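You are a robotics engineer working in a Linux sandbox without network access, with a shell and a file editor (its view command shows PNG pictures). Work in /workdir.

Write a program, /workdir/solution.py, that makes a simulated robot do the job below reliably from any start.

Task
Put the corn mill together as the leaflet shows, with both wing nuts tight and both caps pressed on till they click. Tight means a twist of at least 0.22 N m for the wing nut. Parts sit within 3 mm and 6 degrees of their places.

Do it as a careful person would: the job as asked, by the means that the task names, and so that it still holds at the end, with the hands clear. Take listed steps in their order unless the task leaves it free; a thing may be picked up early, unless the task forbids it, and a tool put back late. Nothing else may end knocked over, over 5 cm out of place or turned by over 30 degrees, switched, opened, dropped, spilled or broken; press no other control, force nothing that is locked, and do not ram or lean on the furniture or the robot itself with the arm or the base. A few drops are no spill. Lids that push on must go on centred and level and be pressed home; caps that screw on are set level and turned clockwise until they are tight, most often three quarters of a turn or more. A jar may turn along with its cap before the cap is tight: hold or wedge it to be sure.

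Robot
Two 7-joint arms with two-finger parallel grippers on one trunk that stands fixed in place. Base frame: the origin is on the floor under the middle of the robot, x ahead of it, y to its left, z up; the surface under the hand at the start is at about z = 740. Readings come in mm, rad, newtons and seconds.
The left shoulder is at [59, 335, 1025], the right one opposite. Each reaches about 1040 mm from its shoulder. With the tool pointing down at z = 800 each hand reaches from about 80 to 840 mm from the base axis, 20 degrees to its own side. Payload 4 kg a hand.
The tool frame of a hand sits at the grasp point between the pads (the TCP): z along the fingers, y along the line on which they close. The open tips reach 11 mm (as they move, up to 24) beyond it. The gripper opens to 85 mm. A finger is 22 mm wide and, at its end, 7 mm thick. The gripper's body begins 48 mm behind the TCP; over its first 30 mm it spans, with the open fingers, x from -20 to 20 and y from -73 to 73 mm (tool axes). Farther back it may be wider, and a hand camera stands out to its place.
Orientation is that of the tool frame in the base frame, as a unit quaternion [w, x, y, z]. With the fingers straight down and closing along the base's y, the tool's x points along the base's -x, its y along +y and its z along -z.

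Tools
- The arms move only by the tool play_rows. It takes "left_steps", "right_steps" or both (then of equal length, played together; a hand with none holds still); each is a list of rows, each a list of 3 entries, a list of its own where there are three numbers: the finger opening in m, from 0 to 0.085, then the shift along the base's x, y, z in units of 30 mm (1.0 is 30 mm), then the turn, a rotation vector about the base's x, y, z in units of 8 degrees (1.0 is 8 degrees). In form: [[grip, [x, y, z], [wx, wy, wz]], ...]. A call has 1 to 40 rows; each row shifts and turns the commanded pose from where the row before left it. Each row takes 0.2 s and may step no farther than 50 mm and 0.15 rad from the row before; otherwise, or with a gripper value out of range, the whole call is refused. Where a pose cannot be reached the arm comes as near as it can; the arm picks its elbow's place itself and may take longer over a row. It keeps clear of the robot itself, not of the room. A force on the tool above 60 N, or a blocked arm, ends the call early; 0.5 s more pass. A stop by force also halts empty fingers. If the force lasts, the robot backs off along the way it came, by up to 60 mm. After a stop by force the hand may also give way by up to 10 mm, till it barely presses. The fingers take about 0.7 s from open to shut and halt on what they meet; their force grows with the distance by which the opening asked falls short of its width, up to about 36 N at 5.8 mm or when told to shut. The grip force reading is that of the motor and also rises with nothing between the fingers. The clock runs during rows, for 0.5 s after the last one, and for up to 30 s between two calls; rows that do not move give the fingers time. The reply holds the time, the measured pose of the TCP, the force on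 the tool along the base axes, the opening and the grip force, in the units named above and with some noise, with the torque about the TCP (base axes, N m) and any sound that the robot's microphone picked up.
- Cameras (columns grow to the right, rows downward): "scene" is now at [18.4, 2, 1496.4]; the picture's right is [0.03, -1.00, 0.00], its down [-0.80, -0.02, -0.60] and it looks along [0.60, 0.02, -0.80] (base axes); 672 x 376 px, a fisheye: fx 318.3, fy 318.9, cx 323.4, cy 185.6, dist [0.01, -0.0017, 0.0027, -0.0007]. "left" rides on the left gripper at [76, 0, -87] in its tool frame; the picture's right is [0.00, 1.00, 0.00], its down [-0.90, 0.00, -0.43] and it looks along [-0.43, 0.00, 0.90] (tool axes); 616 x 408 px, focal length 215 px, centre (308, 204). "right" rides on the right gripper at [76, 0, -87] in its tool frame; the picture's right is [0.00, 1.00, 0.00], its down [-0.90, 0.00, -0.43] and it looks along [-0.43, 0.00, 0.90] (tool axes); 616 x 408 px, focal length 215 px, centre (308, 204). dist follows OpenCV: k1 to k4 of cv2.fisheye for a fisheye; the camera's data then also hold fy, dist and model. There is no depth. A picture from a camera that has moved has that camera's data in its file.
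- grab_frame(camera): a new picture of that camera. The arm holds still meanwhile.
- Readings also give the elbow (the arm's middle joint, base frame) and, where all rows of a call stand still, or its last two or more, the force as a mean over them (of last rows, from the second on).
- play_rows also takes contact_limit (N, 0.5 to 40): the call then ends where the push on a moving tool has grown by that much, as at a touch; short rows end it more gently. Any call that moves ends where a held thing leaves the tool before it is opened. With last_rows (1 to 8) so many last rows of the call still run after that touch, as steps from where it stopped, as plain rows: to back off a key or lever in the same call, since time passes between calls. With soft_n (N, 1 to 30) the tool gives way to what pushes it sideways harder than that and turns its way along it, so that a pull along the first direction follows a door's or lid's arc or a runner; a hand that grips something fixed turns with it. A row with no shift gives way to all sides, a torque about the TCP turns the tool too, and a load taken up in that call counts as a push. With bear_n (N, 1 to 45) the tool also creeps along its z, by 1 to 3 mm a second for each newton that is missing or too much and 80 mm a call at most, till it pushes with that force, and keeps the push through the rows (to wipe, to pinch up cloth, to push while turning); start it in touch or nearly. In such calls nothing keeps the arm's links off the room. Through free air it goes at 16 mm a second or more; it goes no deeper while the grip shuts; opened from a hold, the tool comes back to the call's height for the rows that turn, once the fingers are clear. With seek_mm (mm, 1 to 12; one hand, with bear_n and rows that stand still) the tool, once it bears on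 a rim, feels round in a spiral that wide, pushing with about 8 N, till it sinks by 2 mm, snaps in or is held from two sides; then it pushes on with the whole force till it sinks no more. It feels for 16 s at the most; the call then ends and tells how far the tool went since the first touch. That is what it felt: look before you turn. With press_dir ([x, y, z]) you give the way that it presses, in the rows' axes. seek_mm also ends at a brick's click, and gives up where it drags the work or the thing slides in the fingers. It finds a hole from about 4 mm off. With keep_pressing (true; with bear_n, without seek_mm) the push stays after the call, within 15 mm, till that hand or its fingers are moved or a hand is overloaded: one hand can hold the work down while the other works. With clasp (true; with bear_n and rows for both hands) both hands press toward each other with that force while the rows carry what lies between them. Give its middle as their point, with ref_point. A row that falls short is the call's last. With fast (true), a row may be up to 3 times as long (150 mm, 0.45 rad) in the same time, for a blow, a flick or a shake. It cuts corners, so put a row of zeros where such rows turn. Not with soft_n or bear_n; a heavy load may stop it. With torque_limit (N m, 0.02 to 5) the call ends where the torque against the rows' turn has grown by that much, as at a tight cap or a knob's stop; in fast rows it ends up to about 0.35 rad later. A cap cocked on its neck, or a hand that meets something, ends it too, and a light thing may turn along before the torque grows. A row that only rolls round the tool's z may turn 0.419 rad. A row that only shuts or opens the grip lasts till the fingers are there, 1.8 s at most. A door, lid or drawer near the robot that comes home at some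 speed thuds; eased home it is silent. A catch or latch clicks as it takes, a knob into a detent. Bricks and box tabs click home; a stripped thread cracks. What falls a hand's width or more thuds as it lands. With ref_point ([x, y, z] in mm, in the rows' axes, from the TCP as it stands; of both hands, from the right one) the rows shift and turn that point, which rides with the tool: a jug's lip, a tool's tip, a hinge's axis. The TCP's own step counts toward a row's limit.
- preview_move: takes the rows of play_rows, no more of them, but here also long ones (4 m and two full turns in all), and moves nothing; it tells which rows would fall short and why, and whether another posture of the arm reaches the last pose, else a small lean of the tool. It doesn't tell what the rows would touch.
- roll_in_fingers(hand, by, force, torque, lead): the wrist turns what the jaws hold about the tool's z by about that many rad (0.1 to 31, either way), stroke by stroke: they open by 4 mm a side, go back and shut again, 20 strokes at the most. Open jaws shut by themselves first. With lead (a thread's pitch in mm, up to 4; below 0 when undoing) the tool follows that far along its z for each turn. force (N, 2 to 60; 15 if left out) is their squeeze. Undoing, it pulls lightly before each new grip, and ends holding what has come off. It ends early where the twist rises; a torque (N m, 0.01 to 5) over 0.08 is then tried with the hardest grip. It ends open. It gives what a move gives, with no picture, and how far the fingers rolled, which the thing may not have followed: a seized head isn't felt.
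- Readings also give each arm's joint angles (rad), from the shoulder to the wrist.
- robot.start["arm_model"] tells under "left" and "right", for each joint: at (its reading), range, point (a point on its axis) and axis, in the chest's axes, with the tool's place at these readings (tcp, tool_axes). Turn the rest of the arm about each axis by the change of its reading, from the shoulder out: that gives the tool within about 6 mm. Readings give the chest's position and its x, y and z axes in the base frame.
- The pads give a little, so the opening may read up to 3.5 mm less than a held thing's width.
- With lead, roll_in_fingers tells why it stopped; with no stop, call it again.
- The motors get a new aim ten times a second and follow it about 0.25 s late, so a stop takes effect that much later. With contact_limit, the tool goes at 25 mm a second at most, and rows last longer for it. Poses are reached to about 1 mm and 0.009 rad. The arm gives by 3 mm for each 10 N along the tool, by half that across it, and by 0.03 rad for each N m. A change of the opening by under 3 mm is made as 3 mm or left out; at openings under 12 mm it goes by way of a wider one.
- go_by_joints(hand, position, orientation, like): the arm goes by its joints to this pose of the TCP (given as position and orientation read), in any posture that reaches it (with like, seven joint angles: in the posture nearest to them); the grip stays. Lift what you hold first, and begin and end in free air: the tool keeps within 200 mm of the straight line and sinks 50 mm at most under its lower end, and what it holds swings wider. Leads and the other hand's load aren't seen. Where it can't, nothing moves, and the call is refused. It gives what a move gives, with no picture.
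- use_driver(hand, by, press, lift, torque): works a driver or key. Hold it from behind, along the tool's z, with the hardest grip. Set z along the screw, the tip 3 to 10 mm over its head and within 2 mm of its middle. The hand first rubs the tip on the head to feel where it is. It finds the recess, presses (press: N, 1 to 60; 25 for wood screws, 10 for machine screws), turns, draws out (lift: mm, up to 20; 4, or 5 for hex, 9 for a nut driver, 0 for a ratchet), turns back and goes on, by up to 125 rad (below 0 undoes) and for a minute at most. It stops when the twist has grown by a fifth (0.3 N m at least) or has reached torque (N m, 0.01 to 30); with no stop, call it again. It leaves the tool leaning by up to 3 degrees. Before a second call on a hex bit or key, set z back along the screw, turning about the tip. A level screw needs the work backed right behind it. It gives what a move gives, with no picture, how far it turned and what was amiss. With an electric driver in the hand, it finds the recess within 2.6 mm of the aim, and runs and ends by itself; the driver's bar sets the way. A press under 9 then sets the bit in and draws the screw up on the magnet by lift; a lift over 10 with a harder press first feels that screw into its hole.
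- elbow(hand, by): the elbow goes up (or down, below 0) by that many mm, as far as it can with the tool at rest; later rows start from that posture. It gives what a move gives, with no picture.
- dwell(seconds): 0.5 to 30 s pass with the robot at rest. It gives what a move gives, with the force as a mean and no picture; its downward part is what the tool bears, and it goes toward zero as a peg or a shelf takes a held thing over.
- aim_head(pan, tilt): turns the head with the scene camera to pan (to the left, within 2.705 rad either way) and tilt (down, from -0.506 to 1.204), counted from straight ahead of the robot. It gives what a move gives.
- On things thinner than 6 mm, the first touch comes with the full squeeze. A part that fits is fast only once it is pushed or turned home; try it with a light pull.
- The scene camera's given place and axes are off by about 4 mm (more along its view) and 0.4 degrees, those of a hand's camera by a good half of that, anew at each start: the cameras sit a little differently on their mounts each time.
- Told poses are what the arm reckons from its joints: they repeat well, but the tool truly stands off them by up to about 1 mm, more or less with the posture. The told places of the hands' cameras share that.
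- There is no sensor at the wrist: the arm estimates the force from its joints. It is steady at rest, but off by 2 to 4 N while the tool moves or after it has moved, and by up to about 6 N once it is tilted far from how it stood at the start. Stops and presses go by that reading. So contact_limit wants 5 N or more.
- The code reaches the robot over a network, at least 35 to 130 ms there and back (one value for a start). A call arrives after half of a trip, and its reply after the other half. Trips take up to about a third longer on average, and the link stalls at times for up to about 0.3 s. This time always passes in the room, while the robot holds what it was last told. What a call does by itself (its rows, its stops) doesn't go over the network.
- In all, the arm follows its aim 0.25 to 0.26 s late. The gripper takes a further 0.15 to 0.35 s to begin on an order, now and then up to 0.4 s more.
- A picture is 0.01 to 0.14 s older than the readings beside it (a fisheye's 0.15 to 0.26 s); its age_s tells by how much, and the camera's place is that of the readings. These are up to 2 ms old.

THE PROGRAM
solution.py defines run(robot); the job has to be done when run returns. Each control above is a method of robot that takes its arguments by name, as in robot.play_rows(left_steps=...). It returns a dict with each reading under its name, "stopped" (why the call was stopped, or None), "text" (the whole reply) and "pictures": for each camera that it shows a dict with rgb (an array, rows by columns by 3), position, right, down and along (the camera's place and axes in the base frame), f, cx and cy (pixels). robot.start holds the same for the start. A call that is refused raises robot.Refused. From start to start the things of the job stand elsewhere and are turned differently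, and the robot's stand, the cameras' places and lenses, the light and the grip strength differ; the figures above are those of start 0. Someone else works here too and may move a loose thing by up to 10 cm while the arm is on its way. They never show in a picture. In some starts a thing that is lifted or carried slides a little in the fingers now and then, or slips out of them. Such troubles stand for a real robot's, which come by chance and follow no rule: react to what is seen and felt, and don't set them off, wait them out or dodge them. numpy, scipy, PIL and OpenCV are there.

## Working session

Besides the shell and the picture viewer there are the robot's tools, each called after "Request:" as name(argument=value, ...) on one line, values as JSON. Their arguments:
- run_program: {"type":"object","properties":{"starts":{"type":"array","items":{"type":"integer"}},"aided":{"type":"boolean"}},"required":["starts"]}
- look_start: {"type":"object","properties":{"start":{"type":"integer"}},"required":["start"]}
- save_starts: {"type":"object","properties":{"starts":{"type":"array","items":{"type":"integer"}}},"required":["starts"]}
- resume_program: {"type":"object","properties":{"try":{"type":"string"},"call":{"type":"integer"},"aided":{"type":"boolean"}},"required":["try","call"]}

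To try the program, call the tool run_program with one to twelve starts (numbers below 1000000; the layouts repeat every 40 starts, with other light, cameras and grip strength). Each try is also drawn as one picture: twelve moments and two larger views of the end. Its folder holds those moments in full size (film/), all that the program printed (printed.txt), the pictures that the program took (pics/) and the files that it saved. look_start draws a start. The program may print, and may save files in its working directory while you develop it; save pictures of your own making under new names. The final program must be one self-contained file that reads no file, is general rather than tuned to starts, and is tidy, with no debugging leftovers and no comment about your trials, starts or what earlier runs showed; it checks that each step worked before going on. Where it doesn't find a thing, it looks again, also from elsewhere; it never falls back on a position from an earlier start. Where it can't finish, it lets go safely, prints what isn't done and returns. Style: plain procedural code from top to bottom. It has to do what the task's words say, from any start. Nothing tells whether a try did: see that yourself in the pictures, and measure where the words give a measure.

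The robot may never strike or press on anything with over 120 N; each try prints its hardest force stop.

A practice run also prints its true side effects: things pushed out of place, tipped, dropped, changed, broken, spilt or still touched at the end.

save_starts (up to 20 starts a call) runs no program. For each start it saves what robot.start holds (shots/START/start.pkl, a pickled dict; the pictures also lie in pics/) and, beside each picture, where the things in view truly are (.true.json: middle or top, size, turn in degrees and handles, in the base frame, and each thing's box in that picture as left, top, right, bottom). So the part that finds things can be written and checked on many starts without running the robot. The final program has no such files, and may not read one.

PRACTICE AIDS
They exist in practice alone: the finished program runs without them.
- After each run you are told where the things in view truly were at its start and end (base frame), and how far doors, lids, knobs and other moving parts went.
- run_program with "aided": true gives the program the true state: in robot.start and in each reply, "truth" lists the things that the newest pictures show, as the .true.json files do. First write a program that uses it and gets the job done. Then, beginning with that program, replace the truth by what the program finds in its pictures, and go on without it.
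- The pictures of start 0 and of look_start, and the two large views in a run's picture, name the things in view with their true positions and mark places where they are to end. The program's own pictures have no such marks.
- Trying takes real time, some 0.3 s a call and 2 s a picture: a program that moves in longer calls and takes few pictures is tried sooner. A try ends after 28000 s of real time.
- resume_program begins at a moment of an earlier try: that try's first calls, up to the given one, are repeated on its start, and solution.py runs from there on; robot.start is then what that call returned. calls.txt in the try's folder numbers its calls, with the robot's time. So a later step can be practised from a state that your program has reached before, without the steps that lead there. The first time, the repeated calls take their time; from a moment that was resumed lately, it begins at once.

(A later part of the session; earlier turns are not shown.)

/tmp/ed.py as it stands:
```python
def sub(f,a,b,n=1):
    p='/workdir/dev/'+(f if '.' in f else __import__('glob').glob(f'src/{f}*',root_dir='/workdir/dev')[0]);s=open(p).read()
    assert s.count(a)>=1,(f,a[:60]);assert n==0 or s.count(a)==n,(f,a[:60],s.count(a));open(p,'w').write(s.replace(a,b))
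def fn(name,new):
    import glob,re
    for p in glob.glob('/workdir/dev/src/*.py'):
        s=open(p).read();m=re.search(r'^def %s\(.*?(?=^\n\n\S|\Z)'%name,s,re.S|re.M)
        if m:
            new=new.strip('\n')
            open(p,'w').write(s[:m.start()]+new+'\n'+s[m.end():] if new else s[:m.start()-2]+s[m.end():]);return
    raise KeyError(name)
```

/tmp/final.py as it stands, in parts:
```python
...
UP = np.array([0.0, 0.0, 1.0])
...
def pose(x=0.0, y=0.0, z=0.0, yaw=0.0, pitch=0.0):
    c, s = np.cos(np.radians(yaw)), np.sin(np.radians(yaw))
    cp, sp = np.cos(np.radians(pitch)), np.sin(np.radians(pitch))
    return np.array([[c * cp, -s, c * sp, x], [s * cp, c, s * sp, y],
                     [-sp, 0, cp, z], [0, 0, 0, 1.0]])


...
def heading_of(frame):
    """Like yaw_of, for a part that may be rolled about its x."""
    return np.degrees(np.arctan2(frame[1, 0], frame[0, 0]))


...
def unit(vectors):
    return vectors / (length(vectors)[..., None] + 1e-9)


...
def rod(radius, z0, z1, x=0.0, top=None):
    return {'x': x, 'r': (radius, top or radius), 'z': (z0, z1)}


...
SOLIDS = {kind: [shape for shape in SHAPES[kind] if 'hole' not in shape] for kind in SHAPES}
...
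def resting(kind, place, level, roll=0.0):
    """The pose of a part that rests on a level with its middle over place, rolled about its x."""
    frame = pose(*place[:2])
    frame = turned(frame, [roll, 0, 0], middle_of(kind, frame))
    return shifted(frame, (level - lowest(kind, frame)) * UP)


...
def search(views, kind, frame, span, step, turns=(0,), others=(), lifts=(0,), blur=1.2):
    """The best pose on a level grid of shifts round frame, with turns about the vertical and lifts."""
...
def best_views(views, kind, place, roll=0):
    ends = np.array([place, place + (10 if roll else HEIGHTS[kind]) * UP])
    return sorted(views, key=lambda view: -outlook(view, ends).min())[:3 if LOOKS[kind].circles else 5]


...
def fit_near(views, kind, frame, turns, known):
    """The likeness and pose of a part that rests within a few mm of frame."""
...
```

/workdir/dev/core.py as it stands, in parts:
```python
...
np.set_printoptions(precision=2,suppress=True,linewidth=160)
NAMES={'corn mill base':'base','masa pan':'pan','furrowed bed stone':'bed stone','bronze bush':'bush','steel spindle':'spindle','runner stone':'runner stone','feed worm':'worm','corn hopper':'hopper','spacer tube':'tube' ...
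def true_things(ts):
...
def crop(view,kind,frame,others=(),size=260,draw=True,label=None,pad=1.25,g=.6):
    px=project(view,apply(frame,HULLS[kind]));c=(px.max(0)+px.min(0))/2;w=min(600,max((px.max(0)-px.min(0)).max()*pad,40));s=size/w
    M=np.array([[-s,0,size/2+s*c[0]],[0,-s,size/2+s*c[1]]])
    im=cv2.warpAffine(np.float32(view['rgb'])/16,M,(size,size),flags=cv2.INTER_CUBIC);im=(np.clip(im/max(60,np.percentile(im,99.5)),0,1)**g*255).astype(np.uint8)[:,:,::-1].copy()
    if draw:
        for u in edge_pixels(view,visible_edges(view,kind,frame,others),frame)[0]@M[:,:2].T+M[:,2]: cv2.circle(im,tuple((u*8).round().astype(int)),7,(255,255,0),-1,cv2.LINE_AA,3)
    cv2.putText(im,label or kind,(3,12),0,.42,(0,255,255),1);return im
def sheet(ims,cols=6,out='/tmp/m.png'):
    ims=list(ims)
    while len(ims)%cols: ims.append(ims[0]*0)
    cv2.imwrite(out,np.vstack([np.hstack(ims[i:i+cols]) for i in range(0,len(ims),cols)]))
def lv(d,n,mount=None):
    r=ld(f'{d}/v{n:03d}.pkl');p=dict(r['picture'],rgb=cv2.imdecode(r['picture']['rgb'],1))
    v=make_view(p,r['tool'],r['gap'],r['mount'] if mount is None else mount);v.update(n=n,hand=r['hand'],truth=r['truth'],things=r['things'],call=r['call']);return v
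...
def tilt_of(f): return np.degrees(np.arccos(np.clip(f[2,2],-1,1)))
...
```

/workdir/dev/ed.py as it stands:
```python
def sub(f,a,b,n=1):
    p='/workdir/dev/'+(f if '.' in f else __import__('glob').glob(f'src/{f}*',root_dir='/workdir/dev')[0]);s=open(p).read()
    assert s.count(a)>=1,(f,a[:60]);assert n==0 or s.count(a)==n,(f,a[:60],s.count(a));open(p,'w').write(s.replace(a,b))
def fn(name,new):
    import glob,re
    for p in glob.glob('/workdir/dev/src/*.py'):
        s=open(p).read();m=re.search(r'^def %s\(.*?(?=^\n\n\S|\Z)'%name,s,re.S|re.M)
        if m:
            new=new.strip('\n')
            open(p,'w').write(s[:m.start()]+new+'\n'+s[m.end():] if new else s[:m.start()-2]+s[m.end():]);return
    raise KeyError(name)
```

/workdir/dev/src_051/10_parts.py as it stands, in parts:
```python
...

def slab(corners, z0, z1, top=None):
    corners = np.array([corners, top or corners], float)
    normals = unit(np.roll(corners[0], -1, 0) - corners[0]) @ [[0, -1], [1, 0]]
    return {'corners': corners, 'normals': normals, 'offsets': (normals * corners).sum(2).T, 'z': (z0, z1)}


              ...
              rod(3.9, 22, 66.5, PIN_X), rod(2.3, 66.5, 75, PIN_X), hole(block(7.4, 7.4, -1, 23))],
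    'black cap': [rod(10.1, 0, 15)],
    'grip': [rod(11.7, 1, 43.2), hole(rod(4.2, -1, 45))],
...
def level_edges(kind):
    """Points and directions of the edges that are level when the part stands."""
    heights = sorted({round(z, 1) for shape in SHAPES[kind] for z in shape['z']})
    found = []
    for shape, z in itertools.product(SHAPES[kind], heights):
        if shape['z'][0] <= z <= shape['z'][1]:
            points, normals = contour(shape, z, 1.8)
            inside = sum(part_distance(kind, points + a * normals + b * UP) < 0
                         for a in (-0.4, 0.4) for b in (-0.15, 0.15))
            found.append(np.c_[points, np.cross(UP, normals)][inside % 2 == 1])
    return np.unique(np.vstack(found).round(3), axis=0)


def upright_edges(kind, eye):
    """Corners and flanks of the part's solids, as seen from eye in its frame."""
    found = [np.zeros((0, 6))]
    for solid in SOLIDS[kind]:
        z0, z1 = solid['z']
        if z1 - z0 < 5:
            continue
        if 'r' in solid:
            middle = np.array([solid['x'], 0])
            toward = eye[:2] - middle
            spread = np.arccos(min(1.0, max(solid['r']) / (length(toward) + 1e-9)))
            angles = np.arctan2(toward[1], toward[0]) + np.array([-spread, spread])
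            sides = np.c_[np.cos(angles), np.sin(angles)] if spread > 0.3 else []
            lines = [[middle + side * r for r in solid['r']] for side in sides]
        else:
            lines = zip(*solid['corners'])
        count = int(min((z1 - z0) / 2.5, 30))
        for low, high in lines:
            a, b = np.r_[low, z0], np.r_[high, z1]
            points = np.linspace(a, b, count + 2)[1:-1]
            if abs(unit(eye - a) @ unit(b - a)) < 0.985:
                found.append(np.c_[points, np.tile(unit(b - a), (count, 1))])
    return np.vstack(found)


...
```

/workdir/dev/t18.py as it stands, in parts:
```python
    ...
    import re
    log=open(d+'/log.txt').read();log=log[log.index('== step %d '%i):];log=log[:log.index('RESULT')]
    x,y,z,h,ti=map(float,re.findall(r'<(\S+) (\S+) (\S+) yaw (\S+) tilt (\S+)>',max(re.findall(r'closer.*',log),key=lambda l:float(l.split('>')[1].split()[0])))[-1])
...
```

```bash
cd /workdir/dev; cp -r src src_052; cat > b_.py <<'E'
from ed import *
sub('10', '''def slab(corners''', '''def dome(radius, z0, z1):
    """Half an ellipsoid; for all but its outline it counts as a cone."""
    return dict(rod(radius, z0, z1, top=radius / 3), dome=True)


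def slab(corners''')
sub('10', "'black cap': [rod(10.1, 0, 15)],", "'black cap': [rod(10, 0, 13.2), dome(10, 13.2, 16)],")
sub('10', "        if shape['z'][0] <= z <= shape['z'][1]:", "        if shape['z'][0] <= z <= shape['z'][1] and 'dome' not in shape:")
sub('10', '''def upright_edges(kind, eye):
    """Corners and flanks of the part's solids, as seen from eye in its frame."""
    found = [np.zeros((0, 6))]
''', '''def dome_outline(shape, eye):
    (radius, _), (z0, z1) = shape['r'], shape['z']
    scale, angles = np.array([radius, radius, z1 - z0]), np.linspace(0, np.pi, 18)[:, None]
    eye = (eye - z0 * UP) / scale
    side = unit(np.cross(UP, eye))
    outward = np.cos(angles) * side + np.sin(angles) * unit(np.cross(eye, side))
    points = eye / (eye @ eye) + np.sqrt(max(1 - 1 / (eye @ eye), 0)) * outward
    return np.c_[z0 * UP + scale * points, unit(scale * np.cross(eye, outward))][points[:, 2] > 0]


def upright_edges(kind, eye):
    """Corners, flanks and domes of the part's solids, as seen from eye in its frame."""
    found = [np.zeros((0, 6)), *(dome_outline(solid, eye) for solid in SOLIDS[kind] if 'dome' in solid)]
''')
E
python3 b_.py
cat > a_.py <<'E'
import sys
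exec(open('core.py').read().replace('/src/','/'+sys.argv[1]+'/'))
import re
k='black cap'
for d in sorted(glob.glob('/workdir/runs/0[345]*_start*')):
    if not os.path.exists(d+'/log.txt'): continue
    log=open(d+'/log.txt').read()
    jobs=[]
    m=re.search(r'found black cap \S+ <(\S+) (\S+) (\S+) yaw (\S+) tilt (\S+)>',log)
    if m: jobs.append(('survey',list(range(16)),[float(x) for x in m.groups()]))
    for m in re.finditer(r'sight black cap \[(\d+), (\d+)\] .*?<(\S+) (\S+) (\S+) yaw (\S+) tilt (\S+)>',log):
        jobs.append(('sight',[int(m[1]),int(m[2])],[float(x) for x in m.groups()[2:]]))
    for what,ns,p in jobs:
        V=[lv(d,n) for n in ns if os.path.exists(f'{d}/v{n:03d}.pkl')]
        if len(V)<2: continue
        place=np.array([p[0],p[1],750.]); level=740 if p[2]<745 or (p[4]>170 and p[2]<760) else 750
        if what=='survey': V=best_views(V,k,place)
        u=fit_near(V,k,resting(k,place,level),(0,),[]); l=fit_near(V,k,resting(k,place,level,90),range(0,360,15),[])
        print(os.path.basename(d),what,ns[0],level,'up %.2f t%3.0f'%(u[0],tilt_of(u[1])),'ly %.2f h%4.0f'%(l[0],heading_of(l[1])),'diff %.2f'%(u[0]-l[0]),flush=True)
E
(timeout 560 python3 a_.py src_052 > /tmp/old.txt &  timeout 560 python3 a_.py src > /tmp/new.txt; wait); paste /tmp/old.txt <(cut -d' ' -f5- /tmp/new.txt) | sed 's/_start/_/' | head -120
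```

```text
035_81 survey 0 750 up 0.88 t179 ly 0.50 h-134 diff 0.38	up 0.85 t178 ly 0.70 h 107 diff 0.15
035_81 sight 169 750 up 0.90 t  0 ly 0.57 h -62 diff 0.34	up 1.07 t  0 ly 0.76 h -59 diff 0.31
035_83 survey 0 750 up 0.89 t  0 ly 0.50 h  46 diff 0.39	up 0.88 t  0 ly 0.71 h 119 diff 0.17
035_83 sight 202 750 up 0.84 t  0 ly 0.52 h -96 diff 0.32	up 1.02 t  0 ly 0.75 h -92 diff 0.27
035_84 survey 0 750 up 0.88 t  0 ly 0.63 h  32 diff 0.25	up 1.01 t  0 ly 0.88 h 102 diff 0.13
035_88 survey 0 750 up 0.76 t178 ly 0.39 h-166 diff 0.37	up 0.69 t180 ly 0.60 h 122 diff 0.09
035_88 sight 183 750 up 0.85 t  0 ly 0.47 h -89 diff 0.38	up 1.02 t  0 ly 0.67 h -45 diff 0.35
035_90 survey 0 750 up 0.95 t  0 ly 0.63 h-107 diff 0.32	up 1.11 t  0 ly 0.66 h -93 diff 0.44
035_92 survey 0 750 up 0.84 t179 ly 0.51 h  91 diff 0.33	up 0.73 t179 ly 0.54 h  91 diff 0.19
035_92 sight 242 750 up 0.86 t  0 ly 0.55 h-120 diff 0.30	up 1.03 t  0 ly 0.75 h  57 diff 0.28
035_92 sight 252 750 up 0.86 t  0 ly 0.55 h-120 diff 0.31	up 1.03 t  0 ly 0.79 h  46 diff 0.24
035_94 survey 0 750 up 0.76 t179 ly 0.56 h  92 diff 0.20	up 0.69 t179 ly 0.76 h  92 diff -0.08
035_95 survey 0 750 up 0.94 t  0 ly 0.60 h-105 diff 0.34	up 1.06 t  0 ly 0.88 h  77 diff 0.18
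035_97 survey 0 750 up 1.08 t  0 ly 0.63 h -89 diff 0.45	up 1.19 t  0 ly 0.69 h -81 diff 0.50
035_97 sight 312 750 up 0.44 t  0 ly 0.38 h   5 diff 0.06	up 0.55 t  0 ly 0.48 h 176 diff 0.07
035_97 sight 320 750 up 1.00 t  0 ly 0.61 h  57 diff 0.39	up 1.17 t  0 ly 0.83 h  64 diff 0.34
035_98 survey 0 750 up 1.03 t  0 ly 0.59 h-132 diff 0.44	up 1.10 t  0 ly 0.92 h 122 diff 0.18
035_98 sight 178 750 up 0.94 t  0 ly 0.58 h -44 diff 0.36	up 1.09 t  0 ly 0.83 h -45 diff 0.26
038_84 sight 474 750 up 0.56 t  0 ly 0.26 h  16 diff 0.30	up 0.69 t  0 ly 0.55 h -75 diff 0.14
038_84 sight 476 750 up 0.55 t  0 ly 0.25 h  14 diff 0.30	up 0.67 t  0 ly 0.53 h-120 diff 0.14
045_122 survey 0 750 up 0.76 t179 ly 0.47 h  59 diff 0.30	up 0.74 t180 ly 0.57 h  59 diff 0.18
045_122 sight 167 750 up 0.74 t  0 ly 0.57 h  73 diff 0.18	up 0.92 t  0 ly 0.80 h-108 diff 0.12
045_130 survey 0 750 up 0.84 t180 ly 0.54 h  77 diff 0.30	up 0.78 t179 ly 0.77 h 135 diff 0.01
045_130 sight 179 750 up 0.90 t  0 ly 0.57 h  45 diff 0.34	up 1.05 t  0 ly 0.84 h  45 diff 0.20
045_130 sight 189 750 up 0.90 t  0 ly 0.61 h-147 diff 0.30	up 1.17 t  0 ly 0.94 h-149 diff 0.23
045_130 sight 194 750 up 0.71 t  0 ly 0.98 h  -1 diff -0.27	up 0.80 t  0 ly 1.09 h   0 diff -0.29
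045_130 sight 198 750 up 0.95 t  0 ly 0.64 h  -1 diff 0.31	up 1.19 t  0 ly 0.87 h  -2 diff 0.32
045_133 survey 0 750 up 1.04 t  0 ly 0.60 h-152 diff 0.43	up 1.17 t  0 ly 0.89 h  91 diff 0.28
045_133 sight 239 750 up 1.05 t  0 ly 0.67 h  14 diff 0.38	up 1.22 t  0 ly 0.89 h  28 diff 0.33
045_134 survey 0 750 up 1.04 t  0 ly 0.65 h  92 diff 0.39	up 1.20 t  0 ly 1.03 h  92 diff 0.17
045_134 sight 174 750 up 0.97 t  0 ly 0.64 h  46 diff 0.33	up 1.19 t  0 ly 0.91 h  57 diff 0.28
045_135 survey 0 750 up 1.00 t  0 ly 0.71 h-105 diff 0.29	up 1.09 t  0 ly 1.04 h  73 diff 0.05
045_135 sight 149 750 up 0.86 t  0 ly 0.51 h 105 diff 0.35	up 1.00 t  0 ly 0.70 h -44 diff 0.31
045_136 survey 0 740 up 0.88 t179 ly 0.58 h 178 diff 0.30	up 0.94 t179 ly 0.79 h -90 diff 0.15
045_136 sight 150 740 up 0.90 t180 ly 0.68 h -92 diff 0.22	up 0.96 t180 ly 0.94 h -96 diff 0.01
045_136 sight 154 750 up 0.66 t  0 ly 0.87 h-178 diff -0.21	up 0.87 t  0 ly 1.09 h-178 diff -0.23
045_136 sight 158 750 up 0.91 t  0 ly 0.56 h  13 diff 0.35	up 1.09 t  0 ly 0.79 h  -1 diff 0.29
045_20 survey 0 750 up 0.94 t  0 ly 0.46 h-135 diff 0.48	up 1.09 t  0 ly 0.68 h 136 diff 0.42
045_20 sight 158 750 up 0.82 t  0 ly 0.51 h -92 diff 0.31	up 0.99 t  0 ly 0.55 h  60 diff 0.44
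045_21 survey 0 750 up 0.95 t  0 ly 0.47 h-135 diff 0.49	up 1.01 t  0 ly 0.67 h-119 diff 0.34
045_21 sight 165 750 up 1.08 t  0 ly 0.65 h-179 diff 0.43	up 1.22 t  0 ly 0.58 h 180 diff 0.64
045_21 sight 170 750 up 1.01 t  0 ly 0.64 h 168 diff 0.36	up 1.22 t  0 ly 0.56 h-167 diff 0.66
045_22 survey 0 740 up 0.89 t180 ly 0.67 h-109 diff 0.22	up 0.91 t180 ly 0.68 h-108 diff 0.23
045_22 sight 201 740 up 0.50 t179 ly 0.36 h 153 diff 0.14	up 0.58 t179 ly 0.50 h 155 diff 0.08
045_22 sight 228 740 up 0.63 t180 ly 0.37 h 119 diff 0.26	up 0.66 t180 ly 0.56 h 121 diff 0.10
045_22 sight 232 750 up 0.62 t179 ly 0.85 h 179 diff -0.23	up 0.64 t179 ly 1.11 h 179 diff -0.47
045_22 sight 236 750 up 1.00 t  0 ly 0.59 h  45 diff 0.41	up 1.20 t  0 ly 0.87 h  89 diff 0.33
045_23 survey 0 750 up 0.80 t  0 ly 0.49 h 167 diff 0.32	up 0.86 t  0 ly 0.72 h 164 diff 0.14
045_23 sight 154 750 up 1.05 t  0 ly 0.65 h 106 diff 0.39	up 1.17 t  0 ly 0.93 h 179 diff 0.24
045_24 survey 0 750 up 0.93 t179 ly 0.53 h  76 diff 0.40	up 0.90 t180 ly 0.72 h  90 diff 0.18
045_24 sight 162 750 up 0.98 t  0 ly 0.55 h -91 diff 0.43	up 1.14 t  0 ly 0.78 h-132 diff 0.36
045_25 survey 0 740 up 0.63 t  0 ly 0.46 h-163 diff 0.17	up 0.59 t180 ly 0.66 h -86 diff -0.07
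045_25 sight 150 740 up 0.78 t180 ly 0.71 h -91 diff 0.07	up 0.79 t180 ly 0.99 h  94 diff -0.20
045_25 sight 152 740 up 0.68 t  0 ly 0.62 h  91 diff 0.05	up 0.78 t  0 ly 0.76 h  93 diff 0.02
045_25 sight 163 750 up 0.64 t  0 ly 0.83 h 180 diff -0.20	up 0.76 t  0 ly 1.03 h   0 diff -0.26
045_25 sight 165 750 up 0.73 t  0 ly 0.89 h 179 diff -0.17	up 0.92 t  0 ly 1.21 h 179 diff -0.29
045_25 sight 169 750 up 0.93 t  0 ly 0.66 h  -1 diff 0.27	up 1.16 t  0 ly 0.86 h   0 diff 0.30
046_25 sight 161 740 up 0.69 t  0 ly 0.59 h-180 diff 0.10	up 0.84 t  0 ly 0.88 h-178 diff -0.04
046_25 sight 164 740 up 0.82 t177 ly 0.72 h 117 diff 0.10	up 0.87 t  0 ly 0.99 h -60 diff -0.11
046_25 sight 190 750 up 0.34 t180 ly 0.36 h-162 diff -0.02	up 0.28 t179 ly 0.47 h  19 diff -0.19
048_160 survey 0 750 up 0.77 t179 ly 0.43 h 163 diff 0.35	up 0.63 t179 ly 0.54 h 123 diff 0.10
048_161 survey 0 750 up 0.96 t  0 ly 0.60 h  91 diff 0.36	up 1.02 t  0 ly 0.78 h  90 diff 0.24
048_161 sight 162 750 up 0.84 t  0 ly 0.61 h-123 diff 0.24	up 0.95 t  0 ly 0.75 h  91 diff 0.20
048_163 survey 0 750 up 0.72 t178 ly 0.38 h-153 diff 0.35	up 0.69 t179 ly 0.57 h 134 diff 0.13
048_163 sight 159 750 up 0.85 t  0 ly 0.51 h -95 diff 0.34	up 1.04 t  0 ly 0.75 h -94 diff 0.29
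048_164 survey 0 750 up 0.73 t  0 ly 0.45 h 103 diff 0.28	up 0.91 t  0 ly 0.70 h  94 diff 0.21
048_164 sight 228 750 up 0.73 t  0 ly 0.52 h 135 diff 0.20	up 0.91 t  0 ly 0.68 h 136 diff 0.24
048_165 survey 0 750 up 0.82 t179 ly 0.47 h  -0 diff 0.36	up 0.75 t180 ly 0.64 h -93 diff 0.11
048_165 sight 17 750 up 0.99 t  0 ly 0.66 h 119 diff 0.33	up 1.18 t  0 ly 0.97 h -61 diff 0.21
048_166 survey 0 750 up 0.81 t  0 ly 0.48 h  76 diff 0.34	up 0.93 t  0 ly 0.65 h  91 diff 0.28
048_166 sight 178 750 up 0.88 t  0 ly 0.55 h  85 diff 0.32	up 1.05 t  0 ly 0.79 h-135 diff 0.25
048_167 survey 0 750 up 0.80 t179 ly 0.49 h-100 diff 0.31	up 0.77 t179 ly 0.67 h  77 diff 0.10
048_167 sight 157 750 up 0.74 t  0 ly 0.57 h  60 diff 0.18	up 0.96 t  0 ly 0.78 h-107 diff 0.18
048_168 survey 0 750 up 1.04 t  0 ly 0.55 h  14 diff 0.49	up 1.14 t  0 ly 0.77 h 121 diff 0.37
048_168 sight 152 750 up 1.00 t  0 ly 0.59 h -90 diff 0.41	up 1.17 t  0 ly 0.83 h-164 diff 0.34
048_169 survey 0 750 up 0.81 t  0 ly 0.47 h-123 diff 0.34	up 0.86 t  0 ly 0.59 h  49 diff 0.27
048_169 sight 151 750 up 0.82 t  0 ly 0.55 h -62 diff 0.27	up 1.00 t  0 ly 0.74 h -77 diff 0.26
048_171 survey 0 750 up 0.84 t180 ly 0.54 h 119 diff 0.29	up 0.82 t180 ly 0.77 h -63 diff 0.05
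048_171 sight 160 750 up 1.01 t  0 ly 0.60 h -44 diff 0.41	up 1.12 t  0 ly 0.90 h -88 diff 0.22
048_172 survey 0 750 up 0.97 t180 ly 0.57 h  90 diff 0.40	up 0.90 t179 ly 0.69 h  77 diff 0.21
048_172 sight 150 750 up 0.93 t  0 ly 0.60 h  75 diff 0.32	up 1.09 t  0 ly 0.81 h  59 diff 0.28
048_181 survey 0 750 up 0.70 t176 ly 0.47 h-137 diff 0.22	up 0.68 t178 ly 0.59 h-138 diff 0.09
048_181 sight 187 750 up 0.99 t  0 ly 0.65 h 179 diff 0.34	up 1.16 t  0 ly 0.85 h  -1 diff 0.31
049_26 survey 0 750 up 0.96 t  0 ly 0.61 h-104 diff 0.34	up 1.10 t  0 ly 0.94 h 152 diff 0.15
049_27 survey 0 750 up 0.78 t  0 ly 0.46 h 177 diff 0.32	up 0.96 t  0 ly 0.65 h  93 diff 0.31
049_27 sight 202 750 up 1.02 t  0 ly 0.58 h  75 diff 0.43	up 1.17 t  0 ly 0.84 h  57 diff 0.33
049_28 survey 0 750 up 0.84 t180 ly 0.63 h-166 diff 0.22	up 0.85 t179 ly 0.71 h-167 diff 0.14
049_28 sight 161 750 up 1.02 t  0 ly 0.51 h -76 diff 0.51	up 1.18 t  0 ly 0.85 h  90 diff 0.34
049_29 survey 0 750 up 0.89 t  0 ly 0.52 h-107 diff 0.37	up 1.04 t  0 ly 0.54 h -97 diff 0.50
049_29 sight 149 750 up 1.04 t  0 ly 0.61 h  14 diff 0.43	up 1.20 t  0 ly 0.89 h  44 diff 0.31
049_30 survey 0 750 up 0.96 t  0 ly 0.50 h -89 diff 0.46	up 0.98 t  0 ly 0.74 h -89 diff 0.25
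049_30 sight 151 750 up 0.91 t  0 ly 0.55 h  75 diff 0.36	up 1.08 t  0 ly 0.82 h  77 diff 0.25
049_31 survey 0 750 up 1.01 t  0 ly 0.61 h-139 diff 0.41	up 1.02 t  0 ly 0.95 h  89 diff 0.08
049_31 sight 158 750 up 0.90 t  0 ly 0.56 h  77 diff 0.35	up 1.12 t  0 ly 0.77 h 102 diff 0.35
049_32 survey 0 740 up 0.59 t179 ly 0.57 h -95 diff 0.02	up 0.64 t180 ly 0.52 h-103 diff 0.12
049_32 sight 184 740 up 0.47 t  0 ly 0.38 h 152 diff 0.09	up 0.47 t  0 ly 0.47 h 154 diff -0.00
049_32 sight 192 740 up 0.46 t  0 ly 0.35 h 153 diff 0.11	up 0.45 t  0 ly 0.48 h 153 diff -0.03
049_32 sight 196 750 up 0.69 t  0 ly 0.95 h-179 diff -0.27	up 0.89 t  0 ly 1.21 h-178 diff -0.32
049_32 sight 200 750 up 0.84 t  0 ly 0.54 h 105 diff 0.30	up 0.97 t  0 ly 0.76 h -47 diff 0.20
049_33 survey 0 740 up 0.84 t179 ly 0.57 h-102 diff 0.27	up 0.85 t179 ly 0.60 h-104 diff 0.26
049_33 sight 149 740 up 0.46 t  0 ly 0.40 h 150 diff 0.06	up 0.45 t  0 ly 0.49 h 163 diff -0.04
049_33 sight 176 740 up 0.50 t  0 ly 0.40 h 152 diff 0.10	up 0.53 t  0 ly 0.51 h 150 diff 0.02
049_33 sight 180 750 up 0.68 t  0 ly 1.00 h 179 diff -0.32	up 0.88 t  0 ly 1.21 h 179 diff -0.33
049_33 sight 184 750 up 0.71 t  0 ly 0.42 h -89 diff 0.29	up 0.83 t  0 ly 0.62 h-135 diff 0.21
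049_33 sight 192 750 up 0.78 t  0 ly 0.42 h -89 diff 0.36	up 0.90 t  0 ly 0.68 h-134 diff 0.21
049_34 survey 0 750 up 1.07 t  0 ly 0.60 h-105 diff 0.47	up 1.19 t  0 ly 0.76 h -91 diff 0.44
049_34 sight 150 750 up 0.95 t  0 ly 0.64 h  58 diff 0.30	up 1.12 t  0 ly 0.85 h  63 diff 0.27
049_35 survey 0 750 up 0.90 t  0 ly 0.64 h 164 diff 0.25	up 1.13 t  0 ly 0.81 h 164 diff 0.32
049_35 sight 149 750 up 0.84 t  0 ly 0.51 h  80 diff 0.32	up 1.01 t  0 ly 0.73 h  88 diff 0.28
049_36 survey 0 750 up 0.84 t  0 ly 0.54 h-155 diff 0.30	up 1.00 t  0 ly 0.59 h-171 diff 0.41
049_36 sight 168 750 up 0.87 t  0 ly 0.56 h-107 diff 0.31	up 1.01 t  0 ly 0.84 h  76 diff 0.17
049_37 survey 0 750 up 0.69 t180 ly 0.59 h-135 diff 0.11	up 0.83 t  0 ly 0.61 h-136 diff 0.23
049_37 sight 153 750 up 0.86 t  0 ly 0.56 h  55 diff 0.30	up 1.03 t  0 ly 0.73 h  61 diff 0.30
050_26 sight 193 750 up 0.87 t  0 ly 0.58 h  62 diff 0.29	up 1.10 t  0 ly 0.86 h  90 diff 0.24
051_200 survey 0 750 up 0.48 t179 ly 0.40 h-131 diff 0.07	up 0.53 t180 ly 0.51 h 125 diff 0.02
051_200 sight 160 750 up 1.01 t  0 ly 0.55 h 164 diff 0.46	up 1.10 t  0 ly 0.82 h 180 diff 0.29
051_203 survey 0 750 up 1.00 t  0 ly 0.55 h-150 diff 0.46	up 1.06 t  0 ly 0.75 h 136 diff 0.31
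051_203 sight 169 750 up 0.78 t  0 ly 0.56 h -96 diff 0.21	up 0.98 t  0 ly 0.78 h -92 diff 0.19
051_205 survey 0 750 up 0.87 t  0 ly 0.51 h   0 diff 0.37	up 0.97 t  0 ly 0.63 h 178 diff 0.34
051_205 sight 17 750 up 1.03 t  0 ly 0.65 h 122 diff 0.38	up 1.21 t  0 ly 0.94 h -58 diff 0.27
```

```bash
cd /workdir/dev; paste /tmp/old.txt <(cut -d' ' -f5- /tmp/new.txt) | sed 's/_start/_/' | tail -n +121 | awk '$4==740 || $NF<0.12'; grep -n "def plan_fitting" -A22 src/90_job.py; cat > a_.py <<'E'
exec(open('core.py').read())
import re
k='black cap';ims=[]
for r,n in (('045_start136',150),('045_start22',201),('049_start32',184),('049_start33',149),('045_start25',150)):
    d='/workdir/runs/'+r;log=open(d+'/log.txt').read()
    p=[float(x) for x in re.search(r'found black cap \S+ <(\S+) (\S+) (\S+) yaw',log).groups()]
    V=best_views([lv(d,i) for i in range(16) if os.path.exists(f'{d}/v{i:03d}.pkl')],k,np.array([p[0],p[1],750]))+[lv(d,n),lv(d,n+1)]
    ims+=[crop(v,k,pose(p[0],p[1],740),draw=False,label=r+' '+str(v['n']),pad=2.5,g=.5,size=220) for v in V]
sheet(ims,5)
E
python3 a_.py; X='plan \|#' W=170 ./sl 049_start32 '== step 16' 22;  X='plan \|#' W=170 ./sl 049_start33 '== step 16' 22
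```

```text
051_211 survey 0 750 up 0.86 t  0 ly 0.51 h-153 diff 0.36	up 0.87 t  0 ly 0.79 h -77 diff 0.08
051_223 survey 0 750 up 0.83 t  0 ly 0.59 h -77 diff 0.23	up 0.77 t180 ly 0.71 h 109 diff 0.06
051_39 survey 0 750 up 0.77 t  0 ly 0.49 h-164 diff 0.28	up 0.72 t180 ly 0.73 h  80 diff -0.02
051_66 survey 0 750 up 0.96 t  0 ly 0.63 h-100 diff 0.34	up 1.05 t  0 ly 1.00 h 150 diff 0.06
051_72 survey 0 740 up 0.82 t179 ly 0.54 h -28 diff 0.28	up 0.84 t179 ly 0.59 h-106 diff 0.25
051_72 sight 151 740 up 0.40 t180 ly 0.33 h 153 diff 0.07	up 0.41 t179 ly 0.42 h 153 diff -0.00
051_72 sight 162 740 up 0.46 t  0 ly 0.35 h 165 diff 0.11	up 0.50 t  0 ly 0.48 h 162 diff 0.02
051_72 sight 166 750 up 0.61 t  0 ly 0.93 h 180 diff -0.32	up 0.79 t  0 ly 1.14 h 180 diff -0.35
8:def plan_fitting(job, thing, step):
9-    """The cost and grasp for bringing a part to its seat; most fallen parts have to be laid out first."""
10-    lying, flat = is_lying(thing['pose']), not is_raised(step.kind, thing['pose'])
11-    if lying and step.kind in (*SMALL, 'crank') or flat and step.kind == 'washer':
12-        return np.inf, None
13-    seat, lift = seat_pose(job, step, step.seat), hover_height(job, step) - step.seat
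14-    return plan_turning(job, thing, seat, spins_of(step.kind, step.key), lift)[:2]
15-
16-
17-def fetch(job, step):
18-    """Picks up a loose part for the step; tells which and with which hand, or with None if it has fallen home."""
19-    loose = [thing for thing in things_of(job, step.kind) if not thing['fitted']]
20-    for _ in range(14):
21-        for thing in loose:
22-            thing['seat'] = seat_pose(job, step, step.seat)
23-            unseen = all(other['pose'] is None for other in loose)
24-            if thing['pose'] is None and (unseen or thing['last place'] is not None):
25-                seek_again(job, thing)
26-            if has_fallen_home(thing):
27-                return thing, None
28-        plans = [(*plan_fitting(job, thing, step), thing) for thing in loose if thing['pose'] is not None]
29-        _, grasp, thing = cheapest([plan for plan in plans if plan[2]['last place'] is not None] or plans)
30-        if grasp is None:
== step 16 black cap call 725 t 1542
   sight black cap [184] 0.78 [0.61] <242.3 -241.3 755.7 yaw 114.6 tilt 178.8> [ 1.12 -1.04 0.13]
   sight black cap [184, 185] 0.53 [0.59 0.24] <242.4 -240.7 756.1 yaw 110.1 tilt 177.7> [0.08 0.63 0.43]
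   seek black cap [ 242.17 -241.46 750. ] [186, 187, 188] (0.7535 <242.5 -239.9 755.4 yaw 179.3 tilt 178.3>) (0.2712 <180.0 -121.1 746.6 yaw -84.3 tilt 77.7>)
      closer [189, 190, 191] 0.7752 <242.2 -239.9 756.2 yaw -179.0 tilt 179.5> 0.7752 <242.2 -239.9 756.2 yaw -179.0 tilt 179.5>
   sight black cap [192] 0.78 [0.61] <242.4 -241.2 756.3 yaw 117.2 tilt 179.6> [ 0.28 -1.26 0.1 ]
   sight black cap [192, 193] 0.54 [0.6 0.24] <242.5 -240.7 756.6 yaw 113.1 tilt 179.4> [0.11 0.42 0.29]
   gripped black cap 194 20.7 moved [-0.04 -0.28 0.07] held [ 0.89 -0.11 13.07] 0.24
   load 195 slide -2 gain 0.04 
   sight black cap [196] 0.88 [0.69] <310.5 108.3 760.0 yaw -178.0 tilt 90.3> [ 4.84 -1.03 -0.08]
   sight black cap [196, 197] 0.95 [0.67 0.8 ] <310.3 108.1 760.1 yaw -176.8 tilt 89.2> [-0.23 -0.15 0.04]
   gripped black cap 198 20.7 moved [ 0.16 -0.23 -0.15] held [-7.69 0.44 24.5 ] 0.4
   load 199 slide -0.5 gain 0 
   sight black cap [200] 1.09 [0.85] <334.8 -22.1 750.0 yaw -120.0> [-0.29 -0.61 0. ]
   sight black cap [200, 201] 0.84 [0.84 0.47] <334.7 -22.5 750.0 yaw -120.0> [-0.18 -0.33 0. ]
   gripped black cap 202 20.4 moved [0.5 0.18 0. ] held [-5.85 -0.23 28.41] 0.12
== step 16h black cap call 795 t 1702
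   load 203 slide -2 gain 0.01 
   lower 182 -> 183.2 [0.99 0.93]
   load 204 slide -2 gain 0.11 
   home 205 0.7168
   pressed 10 [0.11 0.46 1.12]
== step 16 black cap call 552 t 1104
   sight black cap [149] 0.81 [0.63] <234.7 -192.3 755.8 yaw 115.5 tilt 179.6> [ 1.6 -1.39 0.13]
   sight black cap [149, 150] 0.53 [0.63 0.2 ] <234.9 -191.8 756.3 yaw 119.3 tilt 178.9> [0.2 0.49 0.45]
   seek black cap [ 234.71 -192.39 750. ] [151, 152, 153] (0.7385 <234.6 -191.3 755.3 yaw 179.8 tilt 179.6>) (0.3053 <177.3 -161.7 756.5 yaw -161.2 tilt 136.9>)
      closer [154, 155, 156] 0.5168 <232.8 -191.4 755.2 yaw 179.5 tilt 179.2> 0.6406 <234.3 -191.3 743.4 yaw 62.3 tilt 2.6>
   seek black cap [ 333.53 -225.91 750. ] [157, 158, 159] (0.8929 <233.8 -191.3 755.5 yaw 179.9 tilt 179.9>)
   seek black cap [327.02 -36.03 750. ] [160, 161, 162] (0.8316 <233.6 -192.8 755.1 yaw 179.0 tilt 178.4>) (0.3539 <205.0 -16.4 750.8 yaw 91.2 tilt 111.5>)
   seek black cap [ 523.42 -219.4 750. ] [163, 164, 165] (0.1638 <531.6 -240.0 766.1 yaw 65.7 tilt 3.8>) (0.1137 <575.1 -148.1 754.4 yaw 113.5 tilt 87.5>)
   seek black cap [516.9 -29.51 750. ] [166, 167, 168] (0.187 <575.6 -87.0 771.1 yaw -1.5 tilt 153.8>) (0.05045 <440.4 102.4 813.9 yaw -36.9 tilt 106.3>)
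   seek black cap [320.5 153.86 750. ] [169, 170, 171] (0.4525 <201.4 99.5 750.3 yaw 91.3 tilt 110.7>) (0.216 <204.8 58.1 741.9 yaw 49.2 tilt 26.5>)
   seek black cap [510.39 160.38 750. ] [172, 173, 174] (0.2234 <503.0 103.9 814.2 yaw -4.9 tilt 162.8>) (0.1752 <483.4 80.3 907.5 yaw 114.3 tilt 93.3>)
   sight black cap [175] 1.06 [0.82] <235.2 -192.0 758.4 yaw -117.9 tilt 175.9> [ 0.82 -0.7 14.97]
   sight black cap [176] 0.8 [0.62] <236.1 -190.4 758.4 yaw 122.5 tilt 176.2> [0.95 1.57 0.03]
   sight black cap [176, 177] 0.55 [0.63 0.22] <235.8 -191.1 758.0 yaw 127.5 tilt 176.5> [-0.3 -0.71 -0.4 ]
   gripped black cap 178 19.5 moved [ 0.4 0.44 -0.11] held [ 2.1 0.27 12.37] 0.08
   load 179 slide 0 gain 0 
   sight black cap [180] 0.97 [0.76] <309.0 144.1 759.9 yaw 179.5 tilt 88.8> [-1.53 -1.94 -0.24]
   sight black cap [180, 181] 1 [0.75 0.82] <308.7 144.3 759.8 yaw 179.2 tilt 87.6> [-0.32 0.21 -0.04]
   gripped black cap 182 20.8 moved [ 0.19 -0.2 -0.2 ] held [-7.05 0.15 24.24] 0.35
   load 183 slide -1 gain 0 
   sight black cap [184] 1.13 [0.88] <335.1 14.8 750.0 yaw -135.0> [-0.18 0.51 0. ]
   sight black cap [184, 185] 0.71 [0.88 0.23] <335.1 15.0 750.0 yaw -135.0> [0. 0.16 0. ]
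```

View /tmp/m.png

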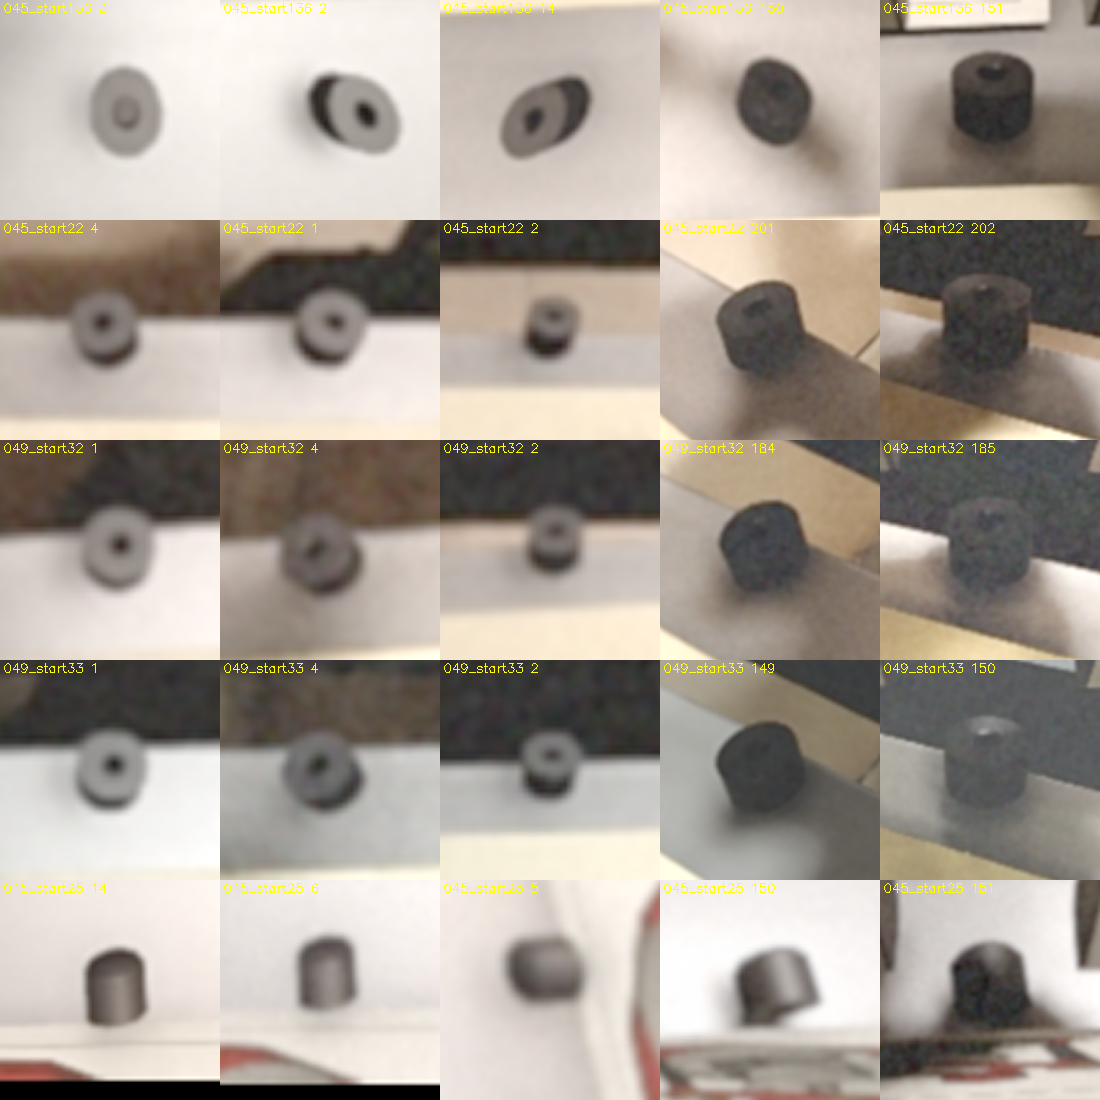

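```bash
cd /workdir/runs; for d in 04[589]_* 05[01]_*; do [ -f $d/log.txt ] && echo -n "$d: " && awk '/== step 16h/{p=1} /== step 17/{p=0} p' $d/log.txt | grep "lower\|sought\|home" | sed 's/ *lower 182 -> /L/; s/\[.*//; s/ *home [0-9]* /h/' | tr '\n' ' ' && awk '/== step 16h/{p=1} p' $d/log.txt | grep "pressed" | sed 's/\]//' | awk '{printf "%s ", $NF}' && echo; done | cut -c1-150 | sed 's/_start/_/'
```

```text
045_122: L183.1  h0.7954 1.02 1.12 0.92 -0.28 -1.2 -1.5 -2.2 -3.3 
045_130: L183.1  h0.8696 1.12 0.02 -5.56 -6.66 -7.06 -1.08 -1.18 -1.08 
045_133: L192  L192.1     sought 183.3  h0.7256 1.52 1.32 1.22 0.12 -2.47 -4.57 -0.08 -0.18 -0.08 -0.18 -0.38 
045_134: L183.2  h0.8411 1.33 1.13 0.03 -1.05 -1.55 -2.55 
045_135: L182.8  h0.5938 1.12 1.02 0.02 -2.16 -5.46 0.02 -0.28 -0.18 -0.28 
045_136: L183.6  h0.8258 2.02 0.72 -1.61 -3.71 -5.01 -5.31 0.92 0.82 0.82 0.69 
045_20: L183.3  h0.8031 0.96 0.26 -0.14 -2.83 -5.13 -5.83 -0.04 -0.24 0.24 
045_21: 
045_22: L183.2  h0.7969 0.92 0.92 -0.48 -4.25 -5.65 -0.28 -0.28 -0.28 -0.38 
045_23: L183  h0.7438 0.92 0.02 -1.55 -2.05 -3.15 
045_24: L183.3  h0.8706 1.32 1.22 -0.08 -1.79 0.42 
045_25: L183.2  h0.8158 1.32 1.12 0.02 -1.61 -2.71 -3.31 
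048_160: 
048_161: L183.5  h0.7636 1.22 1.22 1.12 1.02 -0.08 -3.17 -4.77 -0.08 -0.18 -0.28 -0.28 -0.38 -0.38 -4.37 -5.27 -5.77 -6.37 -0.08 -0.18 -0.38 -0.4
048_163: L191.7  L191.8     sought 183.4  L183.1  h0.7892 1.02 0.92 -0.28 -0.96 -2.16 
048_164: L183.3  h0.8264 1.92 1.52 0.32 -3.61 -4.81 -5.81 -0.58 -0.58 -0.68 -0.88 
048_165: 
048_166: L183.4  h0.7447 1.72 1.52 0.32 -1.36 -2.06 -2.56 
048_167: L183.2  h0.8401 1.32 1.22 0.82 0.02 -0.65 -1.05 -2.35 
048_168: L182.8  h0.6935 0.72 -0.18 -1.64 -1.84 -1.74 -2.24 -3.14 0.11 
048_169: L183.4  h0.7602 1.42 1.32 1.12 0.62 -0.28 -1.86 -4.86 -6.16 -1.03 
048_171: L185.3  L185.6     sought 184.1  h0.7455 -0.08 -0.18 -1.79 -3.09 
048_172: L183  h0.8701 -0.08 -0.18 -0.38 -0.48 -1.58 -3.27 -4.97 -5.47 0.02 -0.08 -0.08 -0.08 
048_181: L183.1  h0.9689 1.02 0.82 -0.18 -1.37 -1.37 -1.57 -2.37 -3.37 
049_26: 
049_27: L183.3  h0.7211 1.32 1.22 -0.08 -4.4 -6.3 0.12 -0.18 -0.38 -0.38 -5.2 -6.5 -7.7 0.22 0.12 -0.18 -0.28 
049_28: L183.3  h0.7023 1.22 0.22 -2.82 -3.92 
049_29: L180.2  h0.7446 0.72 0.32 -4.24 -5.94 -6.84 -7.14 0.22 0.22 0.12 
049_30: L191.9  L191.6     sought 183.2  h0.8332 1.32 1.22 0.92 0.02 -3.05 -3.35 -4.15 
049_31: L183  h0.8599 1.32 0.32 -1.55 -1.95 -2.95 0.85 
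049_32: L183.2  h0.7168 1.12 0.12 -6.11 -6.31 -6.51 -8.01 -0.28 -0.48 -0.38 
049_33: L189.5  L182.9  h0.8489 1.12 1.02 0.92 -0.28 -3.25 -4.35 
049_34: L183.6  h0.7936 1.12 0.92 0.82 0.62 -0.18 -5.35 -6.65 -7.05 -7.45 -0.58 -0.58 -0.68 -0.68 
049_35: L183.4  h0.7927 1.32 1.32 0.22 -4.98 -6.08 -7.08 -0.28 -0.38 
049_36: L183.3  h0.642 0.92 0.82 1.02 -0.18 -2.06 -2.56 -3.46 
049_37: L183.6  h0.8049 1.62 1.32 0.42 -3.64 -5.94 -6.54 -6.64 -0.08 -0.18 -0.08 -0.08 
050_26: L182.9  h0.8303 0.62 0.42 -0.38 -4.6 -6.9 -7.2 -8. -0.68 -0.78 -0.78 -0.88 
051_200: L184.3  h0.4889 1.23 1.03 0.13 -3.08 -3.28 -3.58 -4.58 -0.19 
051_203: L183.4  h0.7149 1.32 1.32 0.82 0.62 -0.18 -3.52 -3.72 -4.12 -4.92 0.15 
051_205: L183.2  h0.7164 0.92 0.62 0.52 0.32 -0.48 -2.93 -3.13 -3.93 
051_206: L183.7  h0.761 1.42 1.02 0.92 -0.08 -3.48 -5.18 -6.48 0.42 0.22 -0.18 -0.28 -0.28 -5.28 -6.28 -6.68 -7.38 0.12 0.02 0.22 -0.08 -0.28 -1.
051_211: L183.1  h0.8187 1.22 1.12 0.12 -1.3 -1.9 -2. -3.1 
051_218: L183.4  h0.8243 1.42 1.42 0.22 -2.62 -2.82 -3.02 -3.32 -4.52 
051_223: L183  h0.6742 1.22 1.02 1.02 0.82 -0.38 -2.46 -3.16 -3.86 
051_38: L183.6  h0.7186 1.12 0.82 -0.08 -3.5 -4.5 
051_39: L183.3  h0.8023 1.22 1.02 0.72 -0.18 -3.39 -3.69 -5.09 
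051_66: L183.2  h0.9604 1.62 1.52 1.32 0.22 -3.73 -6.03 -6.93 0.02 0.22 -0.08 -0.18 
051_67: L183.1  h0.7508 1.12 0.92 0.82 0.62 -0.28 -5.15 -6.65 -7.65 -0.08 -0.48 -0.28 -0.48 -0.58 -0.68 
051_72: L183.4  h0.7689 0.92 0.82 0.62 0.02 -4.31 -7.21 -7.81 -1.44 
```

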